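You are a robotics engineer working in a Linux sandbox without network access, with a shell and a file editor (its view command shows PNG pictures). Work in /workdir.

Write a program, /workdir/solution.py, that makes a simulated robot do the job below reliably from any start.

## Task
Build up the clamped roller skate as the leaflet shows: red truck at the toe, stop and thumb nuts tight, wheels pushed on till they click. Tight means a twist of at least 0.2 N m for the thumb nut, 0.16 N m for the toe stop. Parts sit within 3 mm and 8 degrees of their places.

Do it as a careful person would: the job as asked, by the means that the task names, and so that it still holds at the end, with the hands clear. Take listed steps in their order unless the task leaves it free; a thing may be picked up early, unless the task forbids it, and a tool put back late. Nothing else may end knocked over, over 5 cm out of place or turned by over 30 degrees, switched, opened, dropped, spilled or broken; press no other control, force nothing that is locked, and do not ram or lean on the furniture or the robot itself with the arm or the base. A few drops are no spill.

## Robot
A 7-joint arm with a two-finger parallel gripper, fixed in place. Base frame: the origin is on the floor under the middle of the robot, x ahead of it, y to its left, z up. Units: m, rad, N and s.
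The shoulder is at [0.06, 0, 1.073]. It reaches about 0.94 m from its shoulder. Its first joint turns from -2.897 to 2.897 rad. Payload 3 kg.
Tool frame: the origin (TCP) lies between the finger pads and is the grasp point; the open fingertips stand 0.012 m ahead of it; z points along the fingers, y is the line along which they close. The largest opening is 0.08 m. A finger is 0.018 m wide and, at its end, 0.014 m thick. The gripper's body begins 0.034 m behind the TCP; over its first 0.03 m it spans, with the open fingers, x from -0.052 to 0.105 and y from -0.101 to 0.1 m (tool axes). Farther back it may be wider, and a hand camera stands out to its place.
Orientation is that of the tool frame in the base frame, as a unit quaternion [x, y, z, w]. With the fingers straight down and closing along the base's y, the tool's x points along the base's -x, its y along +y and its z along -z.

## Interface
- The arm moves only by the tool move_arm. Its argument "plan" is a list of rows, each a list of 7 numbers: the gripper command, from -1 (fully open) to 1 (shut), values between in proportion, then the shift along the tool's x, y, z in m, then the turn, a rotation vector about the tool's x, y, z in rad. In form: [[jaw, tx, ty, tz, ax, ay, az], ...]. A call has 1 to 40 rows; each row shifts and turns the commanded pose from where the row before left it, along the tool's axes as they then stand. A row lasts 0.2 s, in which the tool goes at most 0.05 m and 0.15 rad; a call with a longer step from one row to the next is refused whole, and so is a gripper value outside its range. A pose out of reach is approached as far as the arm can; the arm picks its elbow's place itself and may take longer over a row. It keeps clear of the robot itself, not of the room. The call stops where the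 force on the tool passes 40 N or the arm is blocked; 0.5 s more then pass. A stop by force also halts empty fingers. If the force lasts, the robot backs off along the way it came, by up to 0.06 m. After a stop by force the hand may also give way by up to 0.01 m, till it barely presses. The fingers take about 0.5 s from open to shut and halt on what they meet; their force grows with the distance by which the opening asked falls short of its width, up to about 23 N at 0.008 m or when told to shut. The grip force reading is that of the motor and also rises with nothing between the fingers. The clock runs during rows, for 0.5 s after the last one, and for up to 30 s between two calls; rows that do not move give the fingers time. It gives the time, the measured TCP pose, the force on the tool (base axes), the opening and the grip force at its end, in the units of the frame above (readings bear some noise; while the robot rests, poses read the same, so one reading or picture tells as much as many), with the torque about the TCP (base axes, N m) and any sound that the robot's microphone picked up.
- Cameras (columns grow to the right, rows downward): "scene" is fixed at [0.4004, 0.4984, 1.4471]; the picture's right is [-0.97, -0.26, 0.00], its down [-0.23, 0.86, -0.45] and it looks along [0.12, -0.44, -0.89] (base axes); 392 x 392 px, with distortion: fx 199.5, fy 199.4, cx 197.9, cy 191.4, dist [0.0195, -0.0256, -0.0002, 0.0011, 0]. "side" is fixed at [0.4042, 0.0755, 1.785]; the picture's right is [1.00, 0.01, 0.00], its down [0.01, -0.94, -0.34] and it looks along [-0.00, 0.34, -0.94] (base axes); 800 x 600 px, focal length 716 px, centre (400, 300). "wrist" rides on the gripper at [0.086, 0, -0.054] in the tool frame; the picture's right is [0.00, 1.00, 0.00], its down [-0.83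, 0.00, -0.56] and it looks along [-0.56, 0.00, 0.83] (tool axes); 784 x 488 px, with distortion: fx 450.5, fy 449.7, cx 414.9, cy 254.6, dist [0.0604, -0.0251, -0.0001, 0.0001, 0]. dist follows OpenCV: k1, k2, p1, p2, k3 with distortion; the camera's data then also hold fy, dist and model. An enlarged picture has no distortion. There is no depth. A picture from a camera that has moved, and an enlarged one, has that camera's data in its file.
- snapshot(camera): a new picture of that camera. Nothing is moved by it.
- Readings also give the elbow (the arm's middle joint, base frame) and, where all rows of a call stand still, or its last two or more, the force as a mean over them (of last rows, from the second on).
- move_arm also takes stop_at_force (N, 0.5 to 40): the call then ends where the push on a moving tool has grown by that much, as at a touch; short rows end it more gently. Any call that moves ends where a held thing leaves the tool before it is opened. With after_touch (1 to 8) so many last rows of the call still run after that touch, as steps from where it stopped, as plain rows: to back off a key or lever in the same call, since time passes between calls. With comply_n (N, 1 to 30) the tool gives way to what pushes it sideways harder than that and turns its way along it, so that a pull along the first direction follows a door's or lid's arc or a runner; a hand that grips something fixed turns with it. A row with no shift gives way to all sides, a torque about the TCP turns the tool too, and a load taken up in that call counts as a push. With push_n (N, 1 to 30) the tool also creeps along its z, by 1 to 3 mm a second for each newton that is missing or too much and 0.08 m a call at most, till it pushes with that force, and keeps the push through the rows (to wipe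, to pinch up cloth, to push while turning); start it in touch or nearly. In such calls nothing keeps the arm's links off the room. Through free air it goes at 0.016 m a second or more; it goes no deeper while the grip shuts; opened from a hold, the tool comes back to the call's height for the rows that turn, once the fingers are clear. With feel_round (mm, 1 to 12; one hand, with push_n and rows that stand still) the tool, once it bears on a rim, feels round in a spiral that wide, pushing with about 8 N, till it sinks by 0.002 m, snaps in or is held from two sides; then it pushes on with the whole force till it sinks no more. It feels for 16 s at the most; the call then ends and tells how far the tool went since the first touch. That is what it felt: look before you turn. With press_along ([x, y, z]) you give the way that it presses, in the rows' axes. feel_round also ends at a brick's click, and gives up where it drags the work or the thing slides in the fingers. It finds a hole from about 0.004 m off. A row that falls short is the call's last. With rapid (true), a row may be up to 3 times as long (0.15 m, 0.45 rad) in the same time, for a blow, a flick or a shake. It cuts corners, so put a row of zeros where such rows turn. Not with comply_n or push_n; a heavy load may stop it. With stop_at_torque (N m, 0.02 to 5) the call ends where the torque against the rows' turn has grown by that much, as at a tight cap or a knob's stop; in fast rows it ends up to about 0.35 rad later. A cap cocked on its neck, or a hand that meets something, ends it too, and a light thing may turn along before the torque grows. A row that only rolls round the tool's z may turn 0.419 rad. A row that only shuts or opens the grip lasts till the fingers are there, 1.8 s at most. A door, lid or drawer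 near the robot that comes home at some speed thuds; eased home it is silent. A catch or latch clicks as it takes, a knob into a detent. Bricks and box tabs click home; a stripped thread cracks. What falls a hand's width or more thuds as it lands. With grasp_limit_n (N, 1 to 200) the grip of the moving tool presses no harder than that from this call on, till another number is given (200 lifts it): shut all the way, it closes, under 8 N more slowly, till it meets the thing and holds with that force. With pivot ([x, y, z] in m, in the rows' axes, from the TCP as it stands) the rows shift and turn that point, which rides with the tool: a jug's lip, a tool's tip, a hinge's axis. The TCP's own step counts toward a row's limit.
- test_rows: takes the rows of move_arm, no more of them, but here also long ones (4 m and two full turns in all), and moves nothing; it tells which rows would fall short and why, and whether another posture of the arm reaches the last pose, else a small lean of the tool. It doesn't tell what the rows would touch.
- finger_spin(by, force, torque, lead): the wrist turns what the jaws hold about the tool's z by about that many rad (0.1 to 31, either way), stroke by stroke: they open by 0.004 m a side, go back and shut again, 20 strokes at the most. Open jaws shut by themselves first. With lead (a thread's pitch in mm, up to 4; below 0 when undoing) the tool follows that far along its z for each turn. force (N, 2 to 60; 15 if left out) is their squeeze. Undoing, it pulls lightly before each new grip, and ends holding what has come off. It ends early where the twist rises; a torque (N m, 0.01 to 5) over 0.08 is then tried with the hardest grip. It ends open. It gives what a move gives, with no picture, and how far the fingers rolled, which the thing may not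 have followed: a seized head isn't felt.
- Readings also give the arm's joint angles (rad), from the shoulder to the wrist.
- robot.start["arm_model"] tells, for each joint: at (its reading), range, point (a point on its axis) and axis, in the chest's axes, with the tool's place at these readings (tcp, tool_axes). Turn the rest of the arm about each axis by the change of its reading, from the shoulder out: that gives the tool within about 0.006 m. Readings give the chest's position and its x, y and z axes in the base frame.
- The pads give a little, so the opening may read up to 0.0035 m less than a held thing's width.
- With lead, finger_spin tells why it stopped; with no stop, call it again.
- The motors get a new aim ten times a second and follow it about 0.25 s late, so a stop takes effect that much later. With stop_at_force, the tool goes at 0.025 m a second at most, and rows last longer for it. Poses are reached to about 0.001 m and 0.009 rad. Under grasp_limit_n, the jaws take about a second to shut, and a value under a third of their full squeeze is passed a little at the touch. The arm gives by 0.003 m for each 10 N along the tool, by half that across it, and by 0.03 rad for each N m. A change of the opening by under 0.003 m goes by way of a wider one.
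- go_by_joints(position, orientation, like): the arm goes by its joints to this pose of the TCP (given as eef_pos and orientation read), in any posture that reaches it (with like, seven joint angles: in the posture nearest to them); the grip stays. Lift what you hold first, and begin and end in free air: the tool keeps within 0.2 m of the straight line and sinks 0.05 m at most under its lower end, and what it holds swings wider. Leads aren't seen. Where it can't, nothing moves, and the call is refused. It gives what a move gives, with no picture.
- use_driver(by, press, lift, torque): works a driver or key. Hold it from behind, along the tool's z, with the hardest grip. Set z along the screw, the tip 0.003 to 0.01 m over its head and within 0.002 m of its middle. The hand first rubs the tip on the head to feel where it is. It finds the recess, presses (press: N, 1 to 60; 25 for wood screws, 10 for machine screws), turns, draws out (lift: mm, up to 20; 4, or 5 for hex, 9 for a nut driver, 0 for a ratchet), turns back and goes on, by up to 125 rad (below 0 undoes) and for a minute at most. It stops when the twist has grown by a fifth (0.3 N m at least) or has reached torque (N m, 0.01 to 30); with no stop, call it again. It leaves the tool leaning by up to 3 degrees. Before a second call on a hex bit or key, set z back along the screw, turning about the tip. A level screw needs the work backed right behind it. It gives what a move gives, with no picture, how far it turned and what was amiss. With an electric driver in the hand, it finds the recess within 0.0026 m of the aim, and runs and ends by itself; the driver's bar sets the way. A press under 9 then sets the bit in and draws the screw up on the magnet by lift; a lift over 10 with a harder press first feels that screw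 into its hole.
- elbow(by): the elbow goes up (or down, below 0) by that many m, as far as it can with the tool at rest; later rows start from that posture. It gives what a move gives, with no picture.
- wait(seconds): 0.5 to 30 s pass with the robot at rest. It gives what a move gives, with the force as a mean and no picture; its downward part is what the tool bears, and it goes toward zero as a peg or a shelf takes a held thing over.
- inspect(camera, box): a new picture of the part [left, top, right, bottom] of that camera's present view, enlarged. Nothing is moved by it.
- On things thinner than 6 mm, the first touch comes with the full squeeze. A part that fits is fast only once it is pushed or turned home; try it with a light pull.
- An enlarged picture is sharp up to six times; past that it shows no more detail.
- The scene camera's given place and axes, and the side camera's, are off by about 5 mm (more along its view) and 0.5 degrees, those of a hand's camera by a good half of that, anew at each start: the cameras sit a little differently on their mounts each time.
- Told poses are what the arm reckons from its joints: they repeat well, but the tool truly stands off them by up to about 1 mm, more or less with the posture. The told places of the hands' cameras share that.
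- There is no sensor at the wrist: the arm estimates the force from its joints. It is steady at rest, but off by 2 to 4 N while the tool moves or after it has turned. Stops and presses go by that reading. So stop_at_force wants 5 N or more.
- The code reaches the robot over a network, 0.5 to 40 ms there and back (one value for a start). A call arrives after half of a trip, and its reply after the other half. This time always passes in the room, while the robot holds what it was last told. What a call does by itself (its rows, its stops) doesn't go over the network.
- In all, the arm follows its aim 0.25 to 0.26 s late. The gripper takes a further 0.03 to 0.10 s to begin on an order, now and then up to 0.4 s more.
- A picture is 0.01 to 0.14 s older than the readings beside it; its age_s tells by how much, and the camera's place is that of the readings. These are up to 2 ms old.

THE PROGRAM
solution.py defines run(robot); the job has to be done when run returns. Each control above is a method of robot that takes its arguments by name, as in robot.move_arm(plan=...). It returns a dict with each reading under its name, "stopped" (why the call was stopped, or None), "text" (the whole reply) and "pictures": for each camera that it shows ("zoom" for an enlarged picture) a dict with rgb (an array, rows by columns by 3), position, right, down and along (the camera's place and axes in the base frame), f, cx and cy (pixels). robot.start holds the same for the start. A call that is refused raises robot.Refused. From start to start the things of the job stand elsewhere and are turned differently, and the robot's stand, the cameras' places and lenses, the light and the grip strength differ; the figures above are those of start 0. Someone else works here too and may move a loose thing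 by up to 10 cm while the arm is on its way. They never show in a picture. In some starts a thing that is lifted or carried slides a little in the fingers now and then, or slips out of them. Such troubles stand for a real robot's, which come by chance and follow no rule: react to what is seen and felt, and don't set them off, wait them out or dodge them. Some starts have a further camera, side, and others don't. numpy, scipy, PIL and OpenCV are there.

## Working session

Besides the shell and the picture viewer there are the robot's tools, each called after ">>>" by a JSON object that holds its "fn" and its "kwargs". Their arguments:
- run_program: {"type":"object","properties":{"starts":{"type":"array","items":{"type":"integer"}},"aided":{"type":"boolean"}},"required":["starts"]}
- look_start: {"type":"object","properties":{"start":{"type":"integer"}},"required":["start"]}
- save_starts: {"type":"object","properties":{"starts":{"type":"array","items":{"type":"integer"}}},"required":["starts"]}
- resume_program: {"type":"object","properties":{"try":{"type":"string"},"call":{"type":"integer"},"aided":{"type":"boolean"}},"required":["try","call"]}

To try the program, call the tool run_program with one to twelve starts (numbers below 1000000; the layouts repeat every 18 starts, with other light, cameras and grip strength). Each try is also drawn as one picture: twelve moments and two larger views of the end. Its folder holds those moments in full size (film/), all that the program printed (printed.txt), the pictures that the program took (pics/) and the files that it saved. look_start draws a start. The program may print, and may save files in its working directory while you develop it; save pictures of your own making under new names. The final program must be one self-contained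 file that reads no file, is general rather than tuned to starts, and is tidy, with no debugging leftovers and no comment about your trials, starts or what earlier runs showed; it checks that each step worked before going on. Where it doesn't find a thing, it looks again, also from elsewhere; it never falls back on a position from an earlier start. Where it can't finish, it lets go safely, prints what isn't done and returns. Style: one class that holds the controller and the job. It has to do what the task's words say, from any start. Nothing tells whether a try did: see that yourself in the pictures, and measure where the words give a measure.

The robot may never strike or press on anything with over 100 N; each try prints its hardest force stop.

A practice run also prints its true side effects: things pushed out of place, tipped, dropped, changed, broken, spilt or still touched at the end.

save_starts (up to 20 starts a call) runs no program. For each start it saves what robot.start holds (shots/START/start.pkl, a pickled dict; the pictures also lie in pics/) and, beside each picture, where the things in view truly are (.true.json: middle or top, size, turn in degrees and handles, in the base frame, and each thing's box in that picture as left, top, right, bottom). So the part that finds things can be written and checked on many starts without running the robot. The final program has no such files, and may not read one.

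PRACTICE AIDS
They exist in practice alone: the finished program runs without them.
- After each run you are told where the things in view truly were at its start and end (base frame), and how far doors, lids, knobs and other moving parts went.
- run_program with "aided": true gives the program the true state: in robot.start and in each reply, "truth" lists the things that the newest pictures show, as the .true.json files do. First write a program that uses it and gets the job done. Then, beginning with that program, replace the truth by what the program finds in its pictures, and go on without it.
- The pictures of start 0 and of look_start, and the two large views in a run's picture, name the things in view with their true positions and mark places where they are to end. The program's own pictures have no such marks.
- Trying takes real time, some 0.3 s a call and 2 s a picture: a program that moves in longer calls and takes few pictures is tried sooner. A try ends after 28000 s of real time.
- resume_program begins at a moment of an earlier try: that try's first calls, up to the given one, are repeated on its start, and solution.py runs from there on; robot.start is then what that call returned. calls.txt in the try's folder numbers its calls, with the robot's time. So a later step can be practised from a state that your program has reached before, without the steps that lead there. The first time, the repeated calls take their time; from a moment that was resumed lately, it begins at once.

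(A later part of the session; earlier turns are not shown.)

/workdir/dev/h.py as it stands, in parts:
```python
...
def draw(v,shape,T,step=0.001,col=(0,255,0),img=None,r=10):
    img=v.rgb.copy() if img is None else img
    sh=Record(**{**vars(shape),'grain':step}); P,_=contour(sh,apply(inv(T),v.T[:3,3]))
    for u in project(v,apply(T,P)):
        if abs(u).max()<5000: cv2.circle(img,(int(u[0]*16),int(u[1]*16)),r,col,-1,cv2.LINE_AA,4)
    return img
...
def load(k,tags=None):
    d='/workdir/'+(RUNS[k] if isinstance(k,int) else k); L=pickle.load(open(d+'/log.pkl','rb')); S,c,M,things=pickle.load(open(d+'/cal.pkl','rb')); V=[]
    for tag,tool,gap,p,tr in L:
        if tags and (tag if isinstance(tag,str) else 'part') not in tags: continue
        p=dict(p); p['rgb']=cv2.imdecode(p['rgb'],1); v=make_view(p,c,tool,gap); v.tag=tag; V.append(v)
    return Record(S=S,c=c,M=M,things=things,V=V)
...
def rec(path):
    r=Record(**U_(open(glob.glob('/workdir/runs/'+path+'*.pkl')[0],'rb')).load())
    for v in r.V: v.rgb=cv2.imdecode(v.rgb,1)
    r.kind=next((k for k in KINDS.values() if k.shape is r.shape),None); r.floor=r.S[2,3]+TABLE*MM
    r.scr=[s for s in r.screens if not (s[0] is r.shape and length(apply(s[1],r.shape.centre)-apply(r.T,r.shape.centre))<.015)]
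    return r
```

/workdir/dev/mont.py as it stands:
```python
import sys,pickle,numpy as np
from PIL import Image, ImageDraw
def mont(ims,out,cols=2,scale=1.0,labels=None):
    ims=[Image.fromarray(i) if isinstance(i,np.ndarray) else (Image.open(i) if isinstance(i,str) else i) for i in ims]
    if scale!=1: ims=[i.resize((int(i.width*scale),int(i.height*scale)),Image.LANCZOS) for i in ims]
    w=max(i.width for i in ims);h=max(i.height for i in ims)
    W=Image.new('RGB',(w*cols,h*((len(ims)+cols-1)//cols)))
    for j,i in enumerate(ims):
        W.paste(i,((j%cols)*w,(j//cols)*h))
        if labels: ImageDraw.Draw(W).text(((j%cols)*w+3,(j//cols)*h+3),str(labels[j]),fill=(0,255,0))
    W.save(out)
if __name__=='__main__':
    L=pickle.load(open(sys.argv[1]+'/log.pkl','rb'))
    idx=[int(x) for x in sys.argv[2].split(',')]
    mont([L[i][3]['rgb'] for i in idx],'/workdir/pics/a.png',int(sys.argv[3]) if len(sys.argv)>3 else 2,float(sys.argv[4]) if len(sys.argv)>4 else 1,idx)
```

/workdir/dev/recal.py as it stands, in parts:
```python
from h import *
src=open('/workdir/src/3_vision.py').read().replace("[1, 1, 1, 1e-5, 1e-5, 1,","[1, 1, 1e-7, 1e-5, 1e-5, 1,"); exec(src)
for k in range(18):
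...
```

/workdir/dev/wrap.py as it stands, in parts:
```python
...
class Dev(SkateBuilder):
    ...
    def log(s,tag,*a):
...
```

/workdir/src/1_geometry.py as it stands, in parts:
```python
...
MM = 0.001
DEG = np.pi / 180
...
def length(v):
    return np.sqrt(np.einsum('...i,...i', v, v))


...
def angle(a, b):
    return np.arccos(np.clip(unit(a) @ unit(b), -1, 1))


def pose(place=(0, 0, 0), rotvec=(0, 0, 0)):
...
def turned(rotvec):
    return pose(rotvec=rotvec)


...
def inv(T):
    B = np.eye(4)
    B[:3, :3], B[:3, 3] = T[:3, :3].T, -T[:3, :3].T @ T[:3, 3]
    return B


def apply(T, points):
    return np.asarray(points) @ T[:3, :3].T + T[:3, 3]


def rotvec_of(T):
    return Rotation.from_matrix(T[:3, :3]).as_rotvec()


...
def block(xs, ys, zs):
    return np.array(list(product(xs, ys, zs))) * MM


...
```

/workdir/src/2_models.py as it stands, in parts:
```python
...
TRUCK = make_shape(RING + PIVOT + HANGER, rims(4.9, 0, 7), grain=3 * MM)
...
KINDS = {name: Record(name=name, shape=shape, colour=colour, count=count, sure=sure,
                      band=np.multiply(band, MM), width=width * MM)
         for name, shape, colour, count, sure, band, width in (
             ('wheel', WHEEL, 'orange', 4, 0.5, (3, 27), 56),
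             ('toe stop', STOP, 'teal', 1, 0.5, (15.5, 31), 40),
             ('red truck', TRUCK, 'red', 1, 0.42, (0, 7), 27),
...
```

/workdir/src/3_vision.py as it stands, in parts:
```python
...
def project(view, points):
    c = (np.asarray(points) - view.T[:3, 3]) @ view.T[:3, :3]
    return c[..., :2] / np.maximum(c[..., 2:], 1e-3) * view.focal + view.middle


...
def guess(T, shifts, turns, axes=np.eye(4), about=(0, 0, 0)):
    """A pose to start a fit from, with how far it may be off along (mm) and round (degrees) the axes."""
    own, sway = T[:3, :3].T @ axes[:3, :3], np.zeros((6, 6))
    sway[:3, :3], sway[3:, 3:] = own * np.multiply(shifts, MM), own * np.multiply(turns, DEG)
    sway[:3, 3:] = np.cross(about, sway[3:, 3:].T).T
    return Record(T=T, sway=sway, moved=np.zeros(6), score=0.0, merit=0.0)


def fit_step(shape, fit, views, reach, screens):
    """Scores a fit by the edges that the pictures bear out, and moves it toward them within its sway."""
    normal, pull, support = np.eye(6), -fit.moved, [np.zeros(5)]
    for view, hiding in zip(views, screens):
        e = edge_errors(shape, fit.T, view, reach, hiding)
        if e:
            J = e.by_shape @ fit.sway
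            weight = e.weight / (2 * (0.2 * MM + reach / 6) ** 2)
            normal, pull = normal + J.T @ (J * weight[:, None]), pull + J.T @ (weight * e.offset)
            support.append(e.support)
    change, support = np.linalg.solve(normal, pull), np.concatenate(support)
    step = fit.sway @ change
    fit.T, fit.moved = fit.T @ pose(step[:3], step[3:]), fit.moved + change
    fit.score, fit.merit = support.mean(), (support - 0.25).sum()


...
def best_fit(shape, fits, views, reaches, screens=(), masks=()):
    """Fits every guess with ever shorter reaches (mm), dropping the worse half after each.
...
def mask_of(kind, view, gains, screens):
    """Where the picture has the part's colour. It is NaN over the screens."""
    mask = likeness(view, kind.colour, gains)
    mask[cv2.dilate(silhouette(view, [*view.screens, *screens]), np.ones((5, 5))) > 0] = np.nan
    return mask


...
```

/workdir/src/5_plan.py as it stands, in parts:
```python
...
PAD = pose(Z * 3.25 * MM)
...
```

View /tmp/a.png

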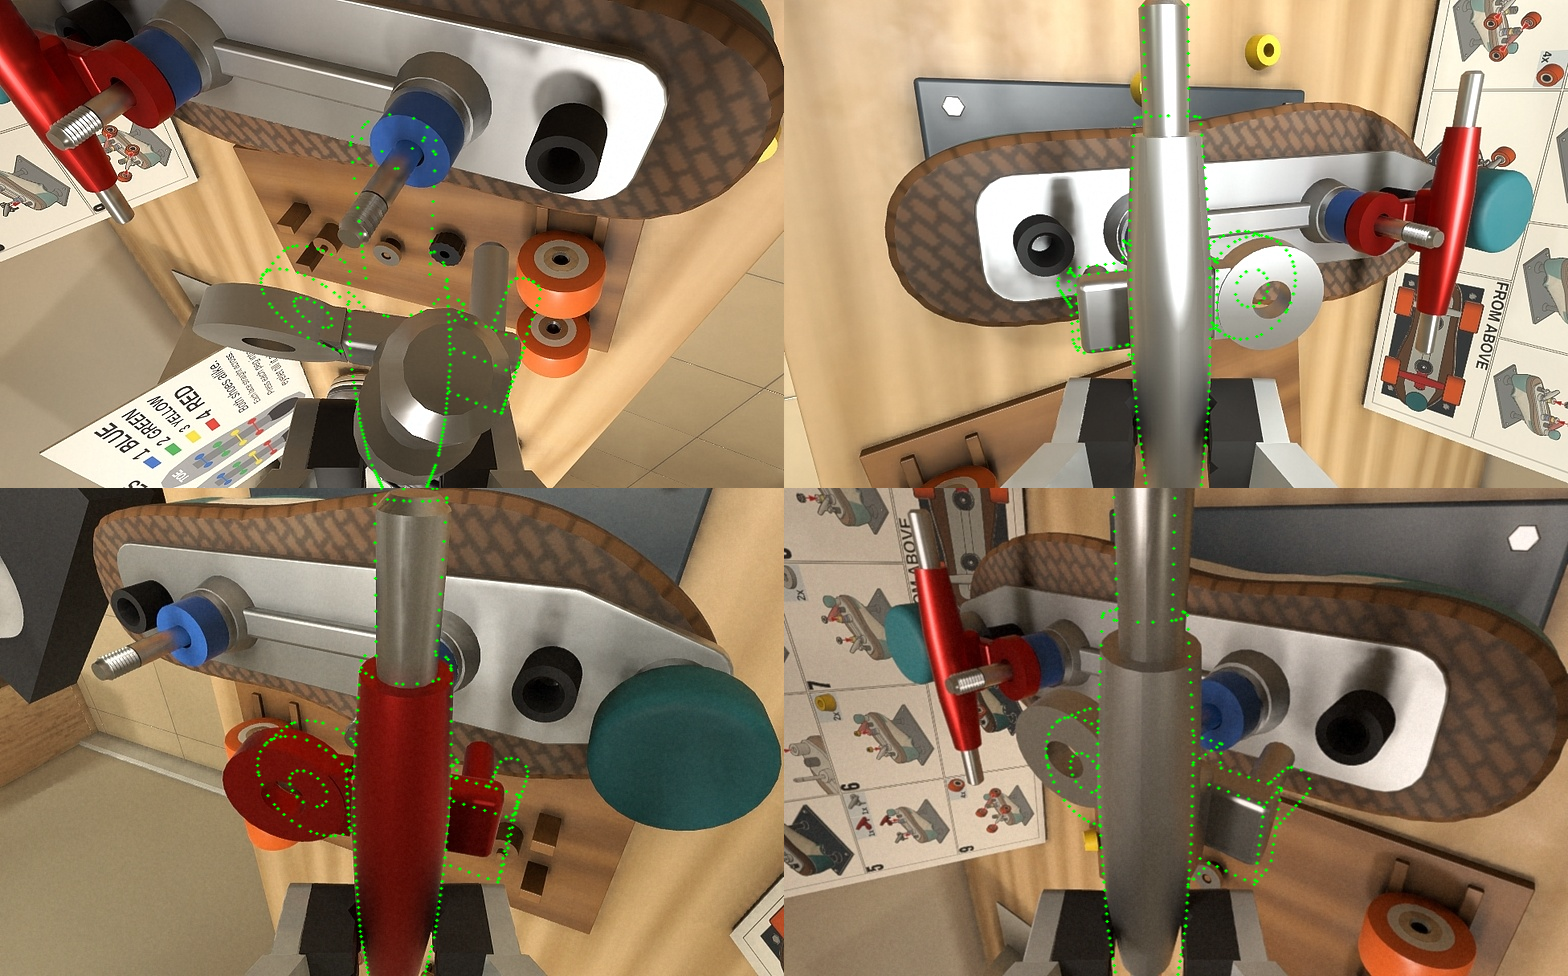

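```bash
cd /workdir; cat > dev/inh.py <<'E'
import sys; sys.path.insert(0,'dev')
from h import *
import re
ims=[]
for d in sorted(glob.glob('runs/01[67]_*')):
    L=open(d+'/log.txt').read().split('\n'); pk=None
    for l in L:
        if l.startswith('  pick'): pk=l
        m=re.match(r'  (\d+) inhand TRUCK',l)
        if m:
            r=rec(d[5:]+'/'+m.group(1)); v=r.V[0]; T0=r.T@inv(r.D); held=inv(v.tool)@T0
            t=time.time()
            ax=np.array([27,0,18])*MM
            fits=[]
            for roll in range(-40,41,10):
              for pitch in (-20,-10,0,10,20):
                H=PAD@turned(Y*pitch*DEG)@inv(PAD)@held@pose(ax,Y*roll*DEG)@pose(-ax)
                fits.append(guess(v.tool@H,(3,0.4,2),(5,6,2),v.tool,apply(inv(H),PAD[:3,3])))
            f=best_fit(TRUCK,fits,[v],[3,2.5,2,1.5,1,1,.7])
            H=inv(v.tool)@f.T
            print(d[5:],m.group(1),pk.split('[')[-1],'%.2f'%f.score,'d',(apply(inv(T0)@f.T,ax)-ax).round(4)*1000,'r',(rotvec_of(inv(T0)@f.T)/DEG).round(1),'roll now %.0f'%(np.arcsin(H[1,2])/DEG),'was %.0f'%(np.arcsin(held[1,2])/DEG),'%.1fs'%(time.time()-t))
            if length(rotvec_of(inv(T0)@f.T))>6*DEG: ims.append(draw(v,TRUCK,f.T,step=.002,r=16))
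mont(ims,'/tmp/a.png',3,.66)
E
python3 dev/inh.py
```

```text
016_start5 032 -90, 0, 7, -20, -10, 7, 0] 0.51 d [-0.1  0.3 -0. ] r [-2.3  0.4  0.5] roll now -9 was -10 0.5s
016_start5 037 90, 2, 7, 20, -8, 7, 0] 0.59 d [ 0.1 -0.4 -0.7] r [-0.7  0.1 -0.3] roll now -8 was -8 0.5s
017_start13 030 -90, 0, 5, -19, -24, 6, 0] 0.56 d [-0.3 -0.1 -0.6] r [ 2.5 12.5 -2.2] roll now -12 was -24 0.4s
017_start3600 030 -90, -4, 6, -18, -4, 7, 0] 0.47 d [0.1 0.1 0.9] r [-0.4 -1.2 -0.1] roll now -5 was -4 0.4s
017_start3600 037 -90, -8, 5, -22, -37, 7, 0] 0.28 d [2.8 1.3 3.3] r [ 8.3 20.3 -5.4] roll now -17 was -37 0.4s
017_start3601 028 -90, -25, 5, -24, -21, 7, 0] 0.49 d [-1.1  0.2 -1. ] r [-0.3  2.4  1. ] roll now -19 was -21 0.4s
017_start3601 033 90, -7, 5, 23, -4, 7, 0] 0.54 d [0.3 1.8 0.5] r [-0.5 -0.4 -0.5] roll now -4 was -4 0.4s
017_start3602 028 -90, 0, 6, -19, -9, 7, 0] 0.57 d [ 0.1 -0.4  1.2] r [-0.1 -0.  -0.1] roll now -9 was -9 0.4s
017_start3602 033 -90, 16, 5, -20, -23, 7, 0] 0.29 d [2.4 0.8 4.6] r [ 9.5 16.  -2.2] roll now -7 was -23 0.4s
017_start3604 030 90, -7, 7, 17, -13, 7, 0] 0.53 d [-0.2 -0.6  0.5] r [-0.4 -0.9  0.7] roll now -12 was -13 0.4s
017_start3604 035 90, -18, 5, 21, 24, 7, 0] 0.54 d [0.7 0.  0.3] r [-2.5 10.8  2.1] roll now 13 was 24 0.4s
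017_start3604 037 90, -18, 5, 21, 24, 7, 0] 0.42 d [1.8 1.4 3.3] r [-3.4 10.   1.3] roll now 14 was 24 0.4s
017_start3606 032 90, -7, 6, 18, -3, 7, 0] 0.53 d [0.5 0.2 1.4] r [-0.1 -4.8  0.8] roll now 2 was -3 0.4s
017_start3606 037 90, -1, 6, 20, -2, 7, 0] 0.57 d [0.1 0.8 0.7] r [-0.3 -0.6  0.2] roll now -2 was -2 0.4s
017_start3607 028 90, 0, 6, 20, 0, 7, 0] 0.59 d [-0.3 -0.8  0.5] r [-0.6  1.2  0.6] roll now -1 was 0 0.4s
017_start3607 033 -90, 0, 5, -20, -11, 7, 0] 0.46 d [0.9 1.3 1. ] r [ 1.5  2.2 -1.3] roll now -9 was -11 0.4s
017_start3611 035 90, -1, 4, -20, 7, 7, 0] 0.43 d [0.3 0.4 1.6] r [1.3 0.9 0.5] roll now 6 was 7 0.4s
017_start3611 040 90, -1, 5, 19, 4, 7, 0] 0.55 d [-0.4 -1.   1.1] r [-0.3  0.4 -0.4] roll now 4 was 4 0.4s
```

```bash
cd /workdir; F='joints allow\|inspect\|snapshot'; echo 3601; grep -v "$F" runs/017_start3601/log.txt | awk '/^== yellow/{p=1} p' | cut -c1-150 | head -12; echo 3603;  grep -v "$F" runs/017_start3603/log.txt | cut -c1-150 | head -20; echo 3606; grep -v "$F" runs/017_start3606/log.txt | grep -B7 -A3 '^!!' | cut -c1-150; grep -h " check " runs/01[67]*/log.txt | awk '{print $3,$4}' | sort | awk '{a[$1]=a[$1]" "substr($2,3)} END{for(k in a) print k,a[k]}'
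```

```text
3601
== yellow cushion at the toe call 259 t=557 cpu=35
  036 locate CONE s0.80 c0.90 d[ 0.6 -0.1 -0. ] r2
  pick yellow cushion at [-117.   72. -120.] t32 c4.8 lean 15/18 [75, 18, 10, 0, 6, 5]
  037 pregrasp CONE s0.82 c0.00 d[ 2.1 -0.5  0.2] r[0. 0. 0.]
  gap 21.3 of 24.0
  038 inhand CONE s0.28 c0.00 d[ 1.  -3.4 -1.7] r[11.   1.8 -0.1]
  039 host SKATE s0.43 c0.00 d[-0.1 -0.6  0.4] r[ 0.  -0.1  0.1]
  040 inhand CONE s0.33 c0.00 d[0.1 0.1 0.6] r[ 2.7 -0.7 -0.5]
  041 host SKATE s0.37 c0.00 d[0.4 0.1 0.5] r[ 0.2 -0.1 -0. ]
  blocked 25.3 27.5
  felt -4.3 665, -3.84] | the tool went since the first touch: [-0.0059, -0.0035, -0.0294] | chest position: [-0.0001, -0.0, 1.0728] | chest axes: [[1
  entered -4.3 1.9
3603
  survey 17+0 whee[-124, 227, -94]0.8 whee[-129, -234, -95]0.7 whee[-124, 147, -94]0.7 whee[-126, -154, -94]0.7 toe [54, -269, -103]0.7 red [104, -99,
  001 locate TRUCK s0.55 c0.77 d[ 0.  -0.1 -0.1] r0
  pick silver truck at [ 106.   88. -113.] t30 park c0.7 lean 6/11 [90, 0, 5, -18, 36, 7, 0]
  002 pregrasp TRUCK s0.57 c0.00 d[ 0.2 -0.4  0. ] r[0. 0. 0.]
3606
  survey 17+0 whee[-95, -232, -93]0.8 whee[-88, -153, -93]0.7 whee[-139, 223, -94]0.7 whee[-118, 146, -94]0.6 toe [81, -328, -110]0.7 red [129, -213, 
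== toe stop call 30 t=41 cpu=15
  001 locate STOP s0.49 c0.83 d[-0.8 -1.   1.2] r1
  pick toe stop at [  81. -329. -109.] t96 c2.9 lean 33/62 [34, -62, 0, 0, 7, 0]
  002 pregrasp STOP s0.49 c0.00 d[ 0.1  1.9 -1.1] r[0. 0. 0.]
!! #39 stopped in row 14: the force on the tool changed by as much as was asked; the commanded pose now lies on the row's line, as far along as the to
  survey 17+0 whee[-139, 224, -95]0.7 whee[-88, -153, -93]0.7 whee[-95, -232, -93]0.7 whee[-118, 146, -94]0.6 toe [81, -328, -109]0.6 red [129, -213, 
== toe stop call 57 t=96 cpu=18
  003 locate STOP s0.71 c0.85 d[0.  0.3 1.1] r1
--
  047 host SKATE s0.43 c0.00 d[-0.6 -0.3  0.6] r[-0.   0.2  0.1]
  048 inhand CONE s0.34 c0.00 d[-0.2 -0.2 -6.2] r[-1.5 -1.3 -0. ]
  049 host SKATE s0.31 c0.00 d[-0.5 -0.2  0.4] r[-0.   0.3  0.1]
  050 inhand CONE s0.38 c0.00 d[-1.1 -0.1 -2.9] r[-1.8 -0.7 -0.2]
  051 host SKATE s0.31 c0.00 d[-1.  -0.3  0.3] r[-0.1  0.3  0. ]
  052 inhand CONE s0.35 c0.00 d[-1.   0.2 -2.7] r[-1.4 -0.5 -0.5]
  053 host SKATE s0.30 c0.00 d[-0.8 -0.2  0.3] r[-0.1  0.4  0. ]
!! #328 the yellow cushion does not go on
  054 inhand CONE s0.35 c0.00 d[ 2.7 -1.8 -6.6] r[-3.4 -3.8 -0.1]
  055 inhand CONE s0.23 c0.00 d[ 0.1 -0.3  3. ] r[-1.6 -4.  -0.4]
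  entered 2.5 3.7
WHEEL  .56 .59 .59 .59 .62 .63 .64 .64 .66 .66 .66 .67 .72 .72 .75 .81
WASHER  .57 .58 .58 .59 .61 .61 .62 .62 .63 .64 .64 .65 .65 .65 .66 .68 .68 .69 .70 .70 .70 .70 .72 .72 .73 .75
NUT  .39 .48 .49 .50 .51 .51 .54 .57
TRUCK  .15 .17 .18 .20 .28 .31 .34 .36 .36 .38 .39 .42 .42 .43 .43 .45 .46 .46 .46 .46 .47 .47 .47 .47 .47 .47 .48 .48 .50 .51 .51 .53 .54 .56 .57 .60
CONE  .19 .58 .70 .71 .77 .78 .79 .83 .85 .85
BARREL  .58 .69 .72 .73 .76 .77 .78 .80 .81 .81 .81 .82 .82 .82 .84 .84 .87 .88
STOP  .36 .40 .42 .42 .51 .52 .54 .55 .56
```

```bash
cd /workdir; python3 - <<'E'
import sys; sys.path.insert(0,'dev')
from h import *
fs=[glob.glob('runs/017_start'+p+'*.jpg')[0] for p in ['3601/038','3601/040','3606/046','3606/048','3606/052','3606/055']]
mont(fs,'/tmp/a.png',3,.85,[f[13:] for f in fs])
E
grep -v 'joints allow\|inspect\|snapshot' runs/017_start3606/log.txt | grep -A6 "pick yellow" | head -8 | cut -c1-150
```

```text
  pick yellow cushion at [ -85.  103. -119.] t33 c1.8 lean 10/39 [201, 39, 8, 0, 7, 0]
  041 pregrasp CONE s0.78 c0.00 d[-0.6 -0.6  0.3] r[0. 0. 0.]
  gap 21.8 of 24.0
  042 inhand CONE s0.33 c0.00 d[ 2.9 -1.5 -1.1] r[-0.3 -0.1 -0.1]
  043 host SKATE s0.32 c0.00 d[-0.4 -0.   0.2] r[0.  0.2 0.1]
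  044 inhand CONE s0.34 c0.00 d[-5.5  2.5 -0.3] r[1.2 1.7 0.2]
  045 host SKATE s0.32 c0.00 d[-0.6 -0.4  0.4] r[-0.1  0.2  0.1]
--
```

View /tmp/a.png

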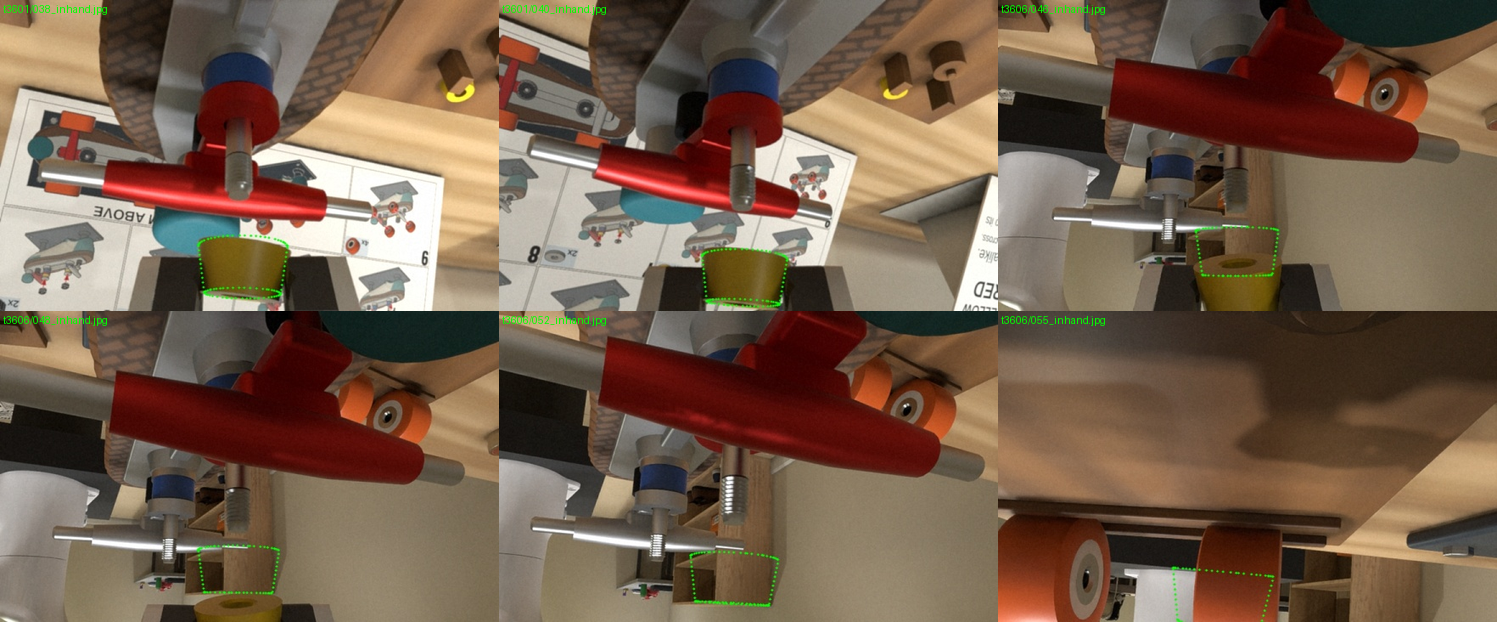

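```bash
cd /workdir; python3 - <<'E'
import sys; sys.path.insert(0,'dev')
from h import *
fs=[glob.glob('runs/017_start'+p+'*.jpg')[0] for p in ['3601/042','3601/036','3606/040']]
mont(fs,'/tmp/a.png',1,.9,[f[13:] for f in fs])
E
grep -i "yellow" runs/017_start3601/printed.txt | head; ls runs/017_start3601 | grep -v "jpg\|pkl"
```

```text
yellow cushion at the toe: the yellow cushion is not in its place
yellow cushion at the heel: no grip on the yellow cushion was found
yellow cushion at the heel: no grip on the yellow cushion was found
yellow cushion at the heel: no grip on the yellow cushion was found
yellow cushion at the heel: no grip on the yellow cushion was found
calls.txt
film
film.png
log.txt
pics
printed.txt
solution.py
```

View /tmp/a.png

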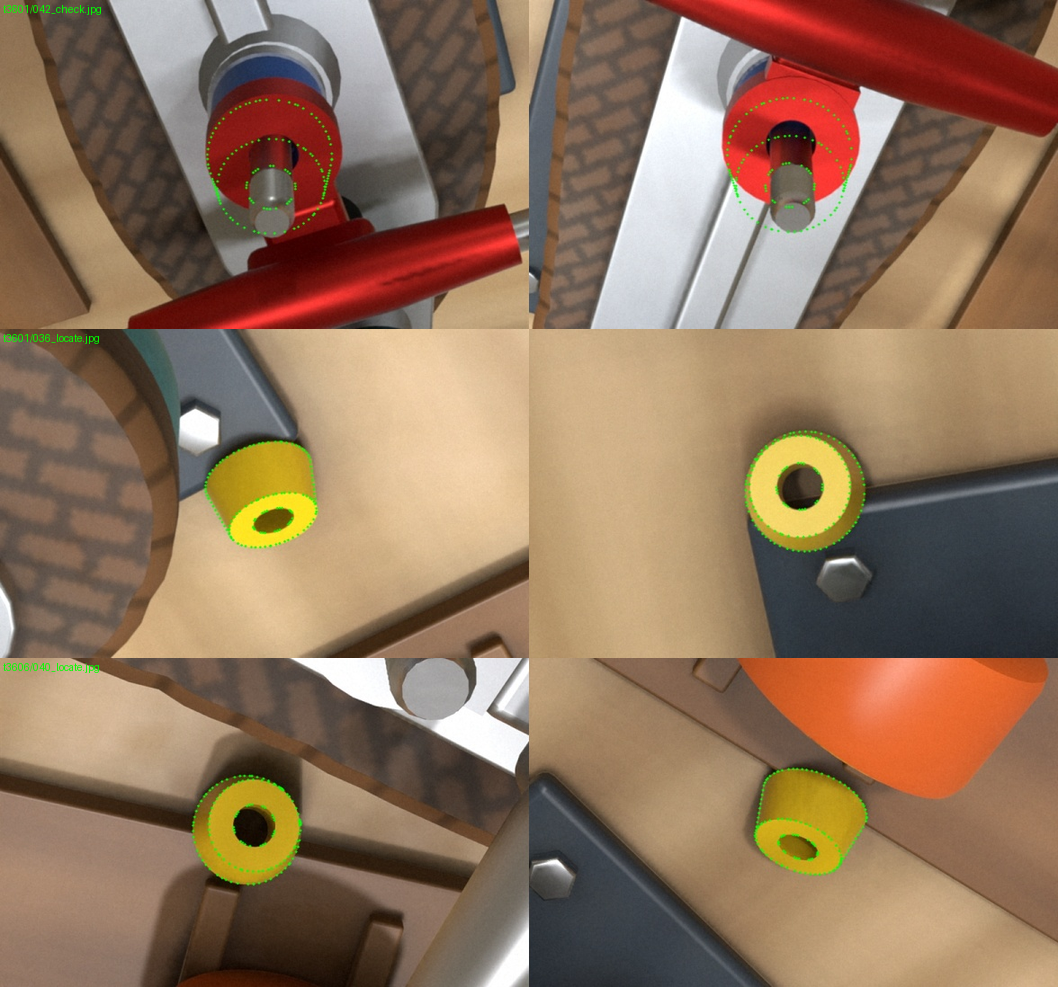

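```bash
cd /workdir; for d in runs/01[67]_*; do echo "$(basename $d): slips $(grep -c '^!!.*left the tool' $d/log.txt) moved $(grep -c '^!!.*no longer' $d/log.txt) installs $(grep -c '^==' $d/log.txt)"; done; grep -h " check " runs/01[67]*/log.txt | sed 's/d\[/d[ /; s/r\[/r[ /; s/\]//g' | awk '$4>"s0.27"{k=$3; n[k]++; z=$9; if(!(k in mn)||z<mn[k])mn[k]=z; if(z>mx[k])mx[k]=z; s[k]+=z; l=sqrt($7*$7+$8*$8); if(l>ml[k])ml[k]=l; t=sqrt($11*$11+$12*$12); if(t>mt[k])mt[k]=t; y=($13<0?-$13:$13); if(y>my[k])my[k]=y} END{for(k in n) print k,n[k],"z",mn[k],s[k]/n[k],mx[k],"lat",ml[k],"tilt",mt[k],"yaw",my[k]}'; grep -h "entered\|blocked" runs/01[67]*/log.txt | awk '{printf "%s %s/%s; ", substr($1,1,1),$2,$3}'; python3 -c "
import json
t=json.load(open('shots/0/pics/000_scene.true.json')) if __import__('os').path.exists('shots/0/pics/000_scene.true.json') else None
print(str(t)[:600])"; ls shots/0 shots/0/pics
```

```text
016_start13: slips 0 moved 1 installs 4
016_start5: slips 1 moved 1 installs 22
017_start13: slips 1 moved 0 installs 10
017_start3600: slips 0 moved 1 installs 11
017_start3601: slips 0 moved 0 installs 13
017_start3602: slips 0 moved 2 installs 10
017_start3603: slips 0 moved 0 installs 0
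017_start3604: slips 1 moved 0 installs 11
017_start3606: slips 0 moved 0 installs 19
017_start3607: slips 0 moved 0 installs 17
017_start3611: slips 4 moved 1 installs 22
WHEEL 16 z -0.3 0.35625 2. lat 0.9 tilt 0.989949 yaw 0.8
NUT 8 z 0.8 1.2875 2.2 lat 0.640312 tilt 1 yaw 0.5
WASHER 26 z 0. 1.06923 2.4 lat 0.848528 tilt 3 yaw 0.3
TRUCK 32 z 0.2 1.01875 2.6 lat 1.00499 tilt 3.23883 yaw 2
CONE 9 z 1.4 1.73333 2.2 lat 0.984886 tilt 4.11947 yaw 0.2
BARREL 18 z -0.1 0.838889 1.8 lat 1 tilt 0.806226 yaw 0.5
STOP 9 z 0.1 0.777778 1.9 lat 0.5 tilt 0.640312 yaw 0.9
e 0.1/0.0; e 1.1/0.0; e 12.4/12.1; e 15.5/15.0; e 2.3/1.0; e 1.8/1.0; e 0.2/0.0; e 0.5/0.0; e 1.6/1.6; e 2.2/2.4; e 3.3/2.5; e 1.7/1.0; e -0.5/0.0; e -0.6/0.0; e 0.0/0.0; e 0.5/0.0; e 1.1/0.0; e 0.9/0.0; e 0.4/0.0; e 0.8/0.0; b 19.9/; e 19.9/0.0; e 0.8/0.0; b 17.4/; e 0.4/0.0; e 1.0/0.0; e -1.2/0.0; e 11.5/10.6; e 14.9/15.0; e 1.5/1.4; e 1.3/1.6; e -0.2/0.0; e -2.1/0.0; e 38.0/14.9; e 15.6/15.0; e 1.9/1.5; e 1.3/0.0; e 0.2/0.0; e 0.9/0.0; e -1.2/0.0; e 14.8/14.4; e 15.7/15.0; b 43.7/46.5; e -0.6/0.0; e 0.9/0.0; e 0.2/0.0; e 0.7/0.0; b 25.3/27.5; e -4.3/1.9; e 5.0/5.8; e 1.2/0.0; e 2.9/2.0; e 4.6/5.6; e 1.3/0.0; e 4.9/5.7; e -1.4/0.0; e 16.4/15.0; e 14.8/15.0; b 44.8/46.5; e 0.2/0.0; e 1.8/1.6; e 0.8/0.0; e 0.5/0.0; e -1.1/0.0; e 14.8/14.8; e 15.8/15.0; e 0.5/1.0; e 2.4/1.2; e 0.7/0.0; e 7.8/0.0; e -2.2/0.0; e 10.7/10.2; e 16.0/15.0; e 2.5/2.5; e 0.4/0.0; e 0.9/0.0; e 0.9/0.0; e 2.5/3.7; e 1.5/1.7; e 1.7/1.0; e 0.3/0.0; e 1.1/0.0; e -0.4/0.0; e -0.2/0.0; e 0.9/0.0; e 1.1/0.0; e 0.6/0.0; e 1.2/0.0; e -0.7/0.0; e 12.9/13.4; e 15.6/15.0; e 0.4/0.0; e 1.1/1.0; e 0.4/0.0; e 0.9/0.0; e 1.5/1.1; e 0.4/0.0; e 0.5/0.0; e 1.5/0.0; e -1.0/0.0; e 0.1/0.0; e 1.3/0.0; e 1.6/0.0; e 0.6/0.0; e 0.3/0.0; e 0.8/0.0; e -1.6/0.0; e 11.1/10.9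; e 15.5/14.8; e 1.1/1.2; e 0.6/1.2; e -0.2/0.0; e 1.5/0.0; e 0.2/0.0; e 1.8/1.6; e 0.7/0.0; e 0.9/0.0; e 0.7/0.0; e -0.3/0.0; e 1.0/0.0; e 1.2/0.0; e 0.5/0.0; e 0.1/0.0; {'time_s': 0.0, 'things': [{'name': 'cushion washer', 'centre': [0.4, 0.502, 0.76], 'size': [0.026, 0.024, 0.004], 'yaw': -45.0, 'tilt': 0, 'foot_top_z': [0.758, 0.762], 'box': [191, 288, 199, 298]}, {'name': 'blue barrel cushion', 'centre': [0.369, 0.269, 0.746], 'size': [0.024, 0.023, 0.012], 'yaw': 153.0, 'tilt': 0, 'foot_top_z': [0.74, 0.752]}, {'name': 'silver skate truck', 'centre': [0.485, 0.531, 0.757], 'size': [0.08, 0.058, 0.046], 'yaw': 54.0, 'tilt': 30, 'foot_top_z': [0.723, 0.791], 'box': [153, 286, 177, 308]}, {'name': 'yellow cone cushion', 'centre': [0.439, 0.668, 0.752], 'size
shots/0:
pics
start.pkl

shots/0/pics:
000_scene.json
000_scene.png
000_scene.true.json
000_side.json
000_side.png
000_side.true.json
000_wrist.json
000_wrist.png
000_wrist.true.json
```

```bash
cd /workdir; cat >> src/3_vision.py <<'E'


def fit_held(kind, held, view, mask):
    """The pose of a part in the fingers, which may have slid and turned between the pads since it was at held."""
    shape, truck, fits = kind.shape, kind.shape is TRUCK, []
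    middle = np.array([27, 0, 18]) * MM if truck else Z * kind.band.mean()
    pitches, rolls = (range(-30, 31, 10), range(-30, 31, 10)) if truck else (range(-75, 76, 15), [0])
    for pitch, roll, slide in product(pitches, rolls, block((-6, 0, 6), [0], [0] if truck else (-5, 0, 5))):
        H = pose(slide) @ PAD @ turned(Y * pitch * DEG) @ inv(PAD) @ held @ pose(middle, Y * roll * DEG) @ pose(-middle)
        fit = guess(view.tool @ H, (3, 0.4, 3), (5, 8, 5), view.tool, apply(inv(H), PAD[:3, 3]))
        fit.odds = -(abs(pitch) + abs(roll)) / 30 - length(slide) / (6 * MM)
        fits.append(fit)
    return best_fit(shape, fits, [view], [3, 2.5, 2, 1.5, 1.2, 1, 1, 0.7], masks=[mask])
E
python3 - <<'E'
s=open('/workdir/src/3_vision.py').read()
s=s.replace("return Record(T=T, sway=sway, moved=np.zeros(6), score=0.0, merit=0.0)","return Record(T=T, sway=sway, moved=np.zeros(6), odds=0.0)")
s=s.replace("fit.score, fit.merit = support.mean(), (support - 0.25).sum()","fit.score, fit.merit = support.mean(), (support - 0.25).sum() + fit.odds")
open('/workdir/src/3_vision.py','w').write(s)
E
cat > dev/inh.py <<'E'
import sys; sys.path.insert(0,'dev')
from h import *
import re
ims=[];lab=[]
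for d in sorted(glob.glob('runs/'+sys.argv[1]+'_*')):
    L=open(d+'/log.txt').read().split('\n'); pk=None
    for l in L:
        if l.startswith('  pick'): pk=l; first=True
        m=re.match(r'  (\d+) inhand (\w+) s(\S+)',l)
        if m and first:
            first=False
            r=rec(d[5:]+'/'+m.group(1)); v=r.V[0]; T0=r.T@inv(r.D); held=inv(v.tool)@T0
            kind=next(k for k in KINDS.values() if pk.startswith('  pick '+k.name))
            t=time.time()
            f=fit_held(kind,held,v,mask_of(kind,v,r.gains,[]))
            D=inv(r.T)@f.T; dd=(apply(D,r.shape.centre)-r.shape.centre)*1000; a=angle(D[:3,2],Z)/DEG
            odd=length(dd)>1 or a>5 or f.score<.4 or f.colour<.6
            if odd:
                print(d[9:],m.group(1),m.group(2),m.group(3),'-> %.2f c%.2f'%(f.score,f.colour),'d',dd.round(1),'a %.0f'%a,'plan a %.0f'%(angle(T0[:3,2],f.T[:3,2])/DEG),'%.1fs'%(time.time()-t))
                im=draw(v,r.shape,f.T,step=.002,r=20); im=draw(v,r.shape,r.T,step=.003,r=18,img=im,col=(255,0,255))
                c=project(v,apply(f.T,r.shape.centre)); w=int(v.focal[0]*(r.shape.radius+.008)/length(f.T[:3,3]-v.T[:3,3]))
                ims.append(cv2.warpAffine(im,np.array([[120/w,0,120-c[0]*120/w],[0,120/w,120-c[1]*120/w]]),(240,240),flags=cv2.INTER_AREA)); lab.append(d[14:]+'/'+m.group(1))
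mont(ims,'/tmp/a.png',7,1,lab)
E
python3 dev/inh.py '01[67]'
```

```text
start13 005 STOP 0.34 -> 0.44 c0.95 d [-0.4  0.1  2.4] a 18 plan a 19 0.7s
start5 003 STOP 0.28 -> 0.17 c0.99 d [ 7.  -7.2 -3.3] a 56 plan a 63 0.7s
start5 012 WASHER 0.54 -> 0.58 c0.65 d [-4.6 -2.5  1.9] a 1 plan a 2 0.5s
start5 027 BARREL 0.77 -> 0.75 c0.53 d [0. 0. 0.] a 0 plan a 2 0.5s
start5 054 WASHER 0.64 -> 0.62 c0.53 d [-0.2 -0.   0.1] a 0 plan a 1 0.5s
start5 075 WHEEL 0.77 -> 0.76 c0.48 d [ 0. -0. -0.] a 0 plan a 0 0.8s
start5 081 WHEEL 0.74 -> 0.73 c0.44 d [ 0.1  0.1 -0.1] a 0 plan a 0 0.7s
start5 087 WHEEL 0.77 -> 0.77 c0.49 d [-0. -0.  0.] a 0 plan a 1 0.8s
start5 093 WHEEL 0.71 -> 0.69 c0.46 d [ 0. -0. -0.] a 0 plan a 0 0.7s
start5 099 WHEEL 0.79 -> 0.78 c0.57 d [-0.  0.  0.] a 0 plan a 0 0.8s
start5 109 WHEEL 0.77 -> 0.76 c0.50 d [-0.  0.  0.] a 0 plan a 0 0.8s
start5 117 WHEEL 0.76 -> 0.76 c0.50 d [-0.  0.  0.] a 0 plan a 0 0.8s
start13 003 STOP 0.45 -> 0.21 c0.99 d [7.6 1.2 0.1] a 49 plan a 46 0.6s
start13 030 TRUCK 0.29 -> 0.56 c0.72 d [-3.2  1.1  2.9] a 13 plan a 13 1.5s
start3600 013 WASHER 0.45 -> 0.47 c0.70 d [-2.6 -2.4  2.2] a 2 plan a 2 0.5s
start3600 037 TRUCK 0.22 -> 0.32 c0.79 d [0.6 6.3 4.6] a 12 plan a 12 1.5s
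start3601 038 CONE 0.28 -> 0.49 c0.90 d [-0.5  1.4  0.7] a 5 plan a 15 0.5s
start3602 003 STOP 0.48 -> 0.25 c0.98 d [-8.1 -5.  -3.5] a 46 plan a 46 0.6s
start3602 033 TRUCK 0.18 -> 0.29 c0.61 d [-0.6  9.1 10.3] a 21 plan a 19 1.5s
start3604 020 BARREL 0.85 -> 0.83 c0.53 d [0.1 0.  0.1] a 0 plan a 1 0.5s
start3604 035 TRUCK 0.29 -> 0.52 c0.90 d [-1.4  0.9  5.1] a 12 plan a 11 1.5s
start3606 005 STOP 0.48 -> 0.52 c0.77 d [ 6.4 -5.5  1.7] a 19 plan a 19 0.6s
start3606 010 WASHER 0.49 -> 0.54 c0.75 d [-3.9 -3.6  1.7] a 2 plan a 3 0.4s
start3606 042 CONE 0.33 -> 0.47 c0.72 d [-1.1  0.4  0.6] a 15 plan a 15 0.4s
start3606 068 WASHER 0.39 -> 0.39 c0.75 d [-0.  -0.1  0. ] a 0 plan a 0 0.5s
start3606 089 WHEEL 0.77 -> 0.76 c0.43 d [-0.1  0.   0.1] a 0 plan a 0 0.8s
start3606 095 WHEEL 0.79 -> 0.78 c0.44 d [-0. -0. -0.] a 0 plan a 0 0.8s
start3606 101 WHEEL 0.74 -> 0.73 c0.40 d [ 0.1  0.  -0.1] a 0 plan a 0 0.7s
start3606 107 WHEEL 0.76 -> 0.73 c0.37 d [ 0.1  0.  -0.1] a 0 plan a 0 0.7s
start3607 003 STOP 0.53 -> 0.19 c0.96 d [ 8.2  2.9 -2.3] a 47 plan a 46 0.7s
start3607 053 WASHER 0.39 -> 0.46 c0.74 d [0.4 1.3 0.9] a 0 plan a 1 0.5s
start3607 058 NUT 0.46 -> 0.57 c0.92 d [-2.9  1.1  4.2] a 50 plan a 49 0.6s
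start3607 063 NUT 0.43 -> 0.44 c0.98 d [ 0.5 -0.4  1.2] a 3 plan a 2 0.6s
start3607 069 WHEEL 0.70 -> 0.68 c0.37 d [-0.  0. -0.] a 0 plan a 0 0.7s
start3607 075 WHEEL 0.75 -> 0.75 c0.43 d [-0.  0.  0.] a 0 plan a 0 0.8s
start3607 081 WHEEL 0.74 -> 0.73 c0.42 d [-0.  0.  0.] a 0 plan a 0 0.8s
start3607 087 WHEEL 0.71 -> 0.68 c0.37 d [-0.1  0.  -0.1] a 0 plan a 1 0.7s
start3611 008 STOP 0.54 -> 0.37 c0.84 d [1.6 4.  3.5] a 60 plan a 60 0.7s
start3611 015 WASHER 0.61 -> 0.62 c0.32 d [ 0.  -0.1  0. ] a 0 plan a 2 0.5s
start3611 020 WASHER 0.62 -> 0.65 c0.49 d [ 0.4 -2.9  1.9] a 2 plan a 2 0.5s
start3611 059 WASHER 0.58 -> 0.57 c0.49 d [-0.1  0.1  0.1] a 0 plan a 0 0.5s
start3611 064 WASHER 0.58 -> 0.56 c0.37 d [-0. -0. -0.] a 0 plan a 2 0.5s
start3611 082 WHEEL 0.77 -> 0.78 c0.48 d [ 0.1 -0.  -0. ] a 0 plan a 0 0.8s
start3611 088 WHEEL 0.74 -> 0.71 c0.43 d [0. 0. 0.] a 0 plan a 0 0.7s
start3611 094 WHEEL 0.77 -> 0.76 c0.49 d [-0.   0.  -0.1] a 0 plan a 0 0.8s
start3611 100 WHEEL 0.79 -> 0.78 c0.55 d [0. 0. 0.] a 0 plan a 0 0.8s
```

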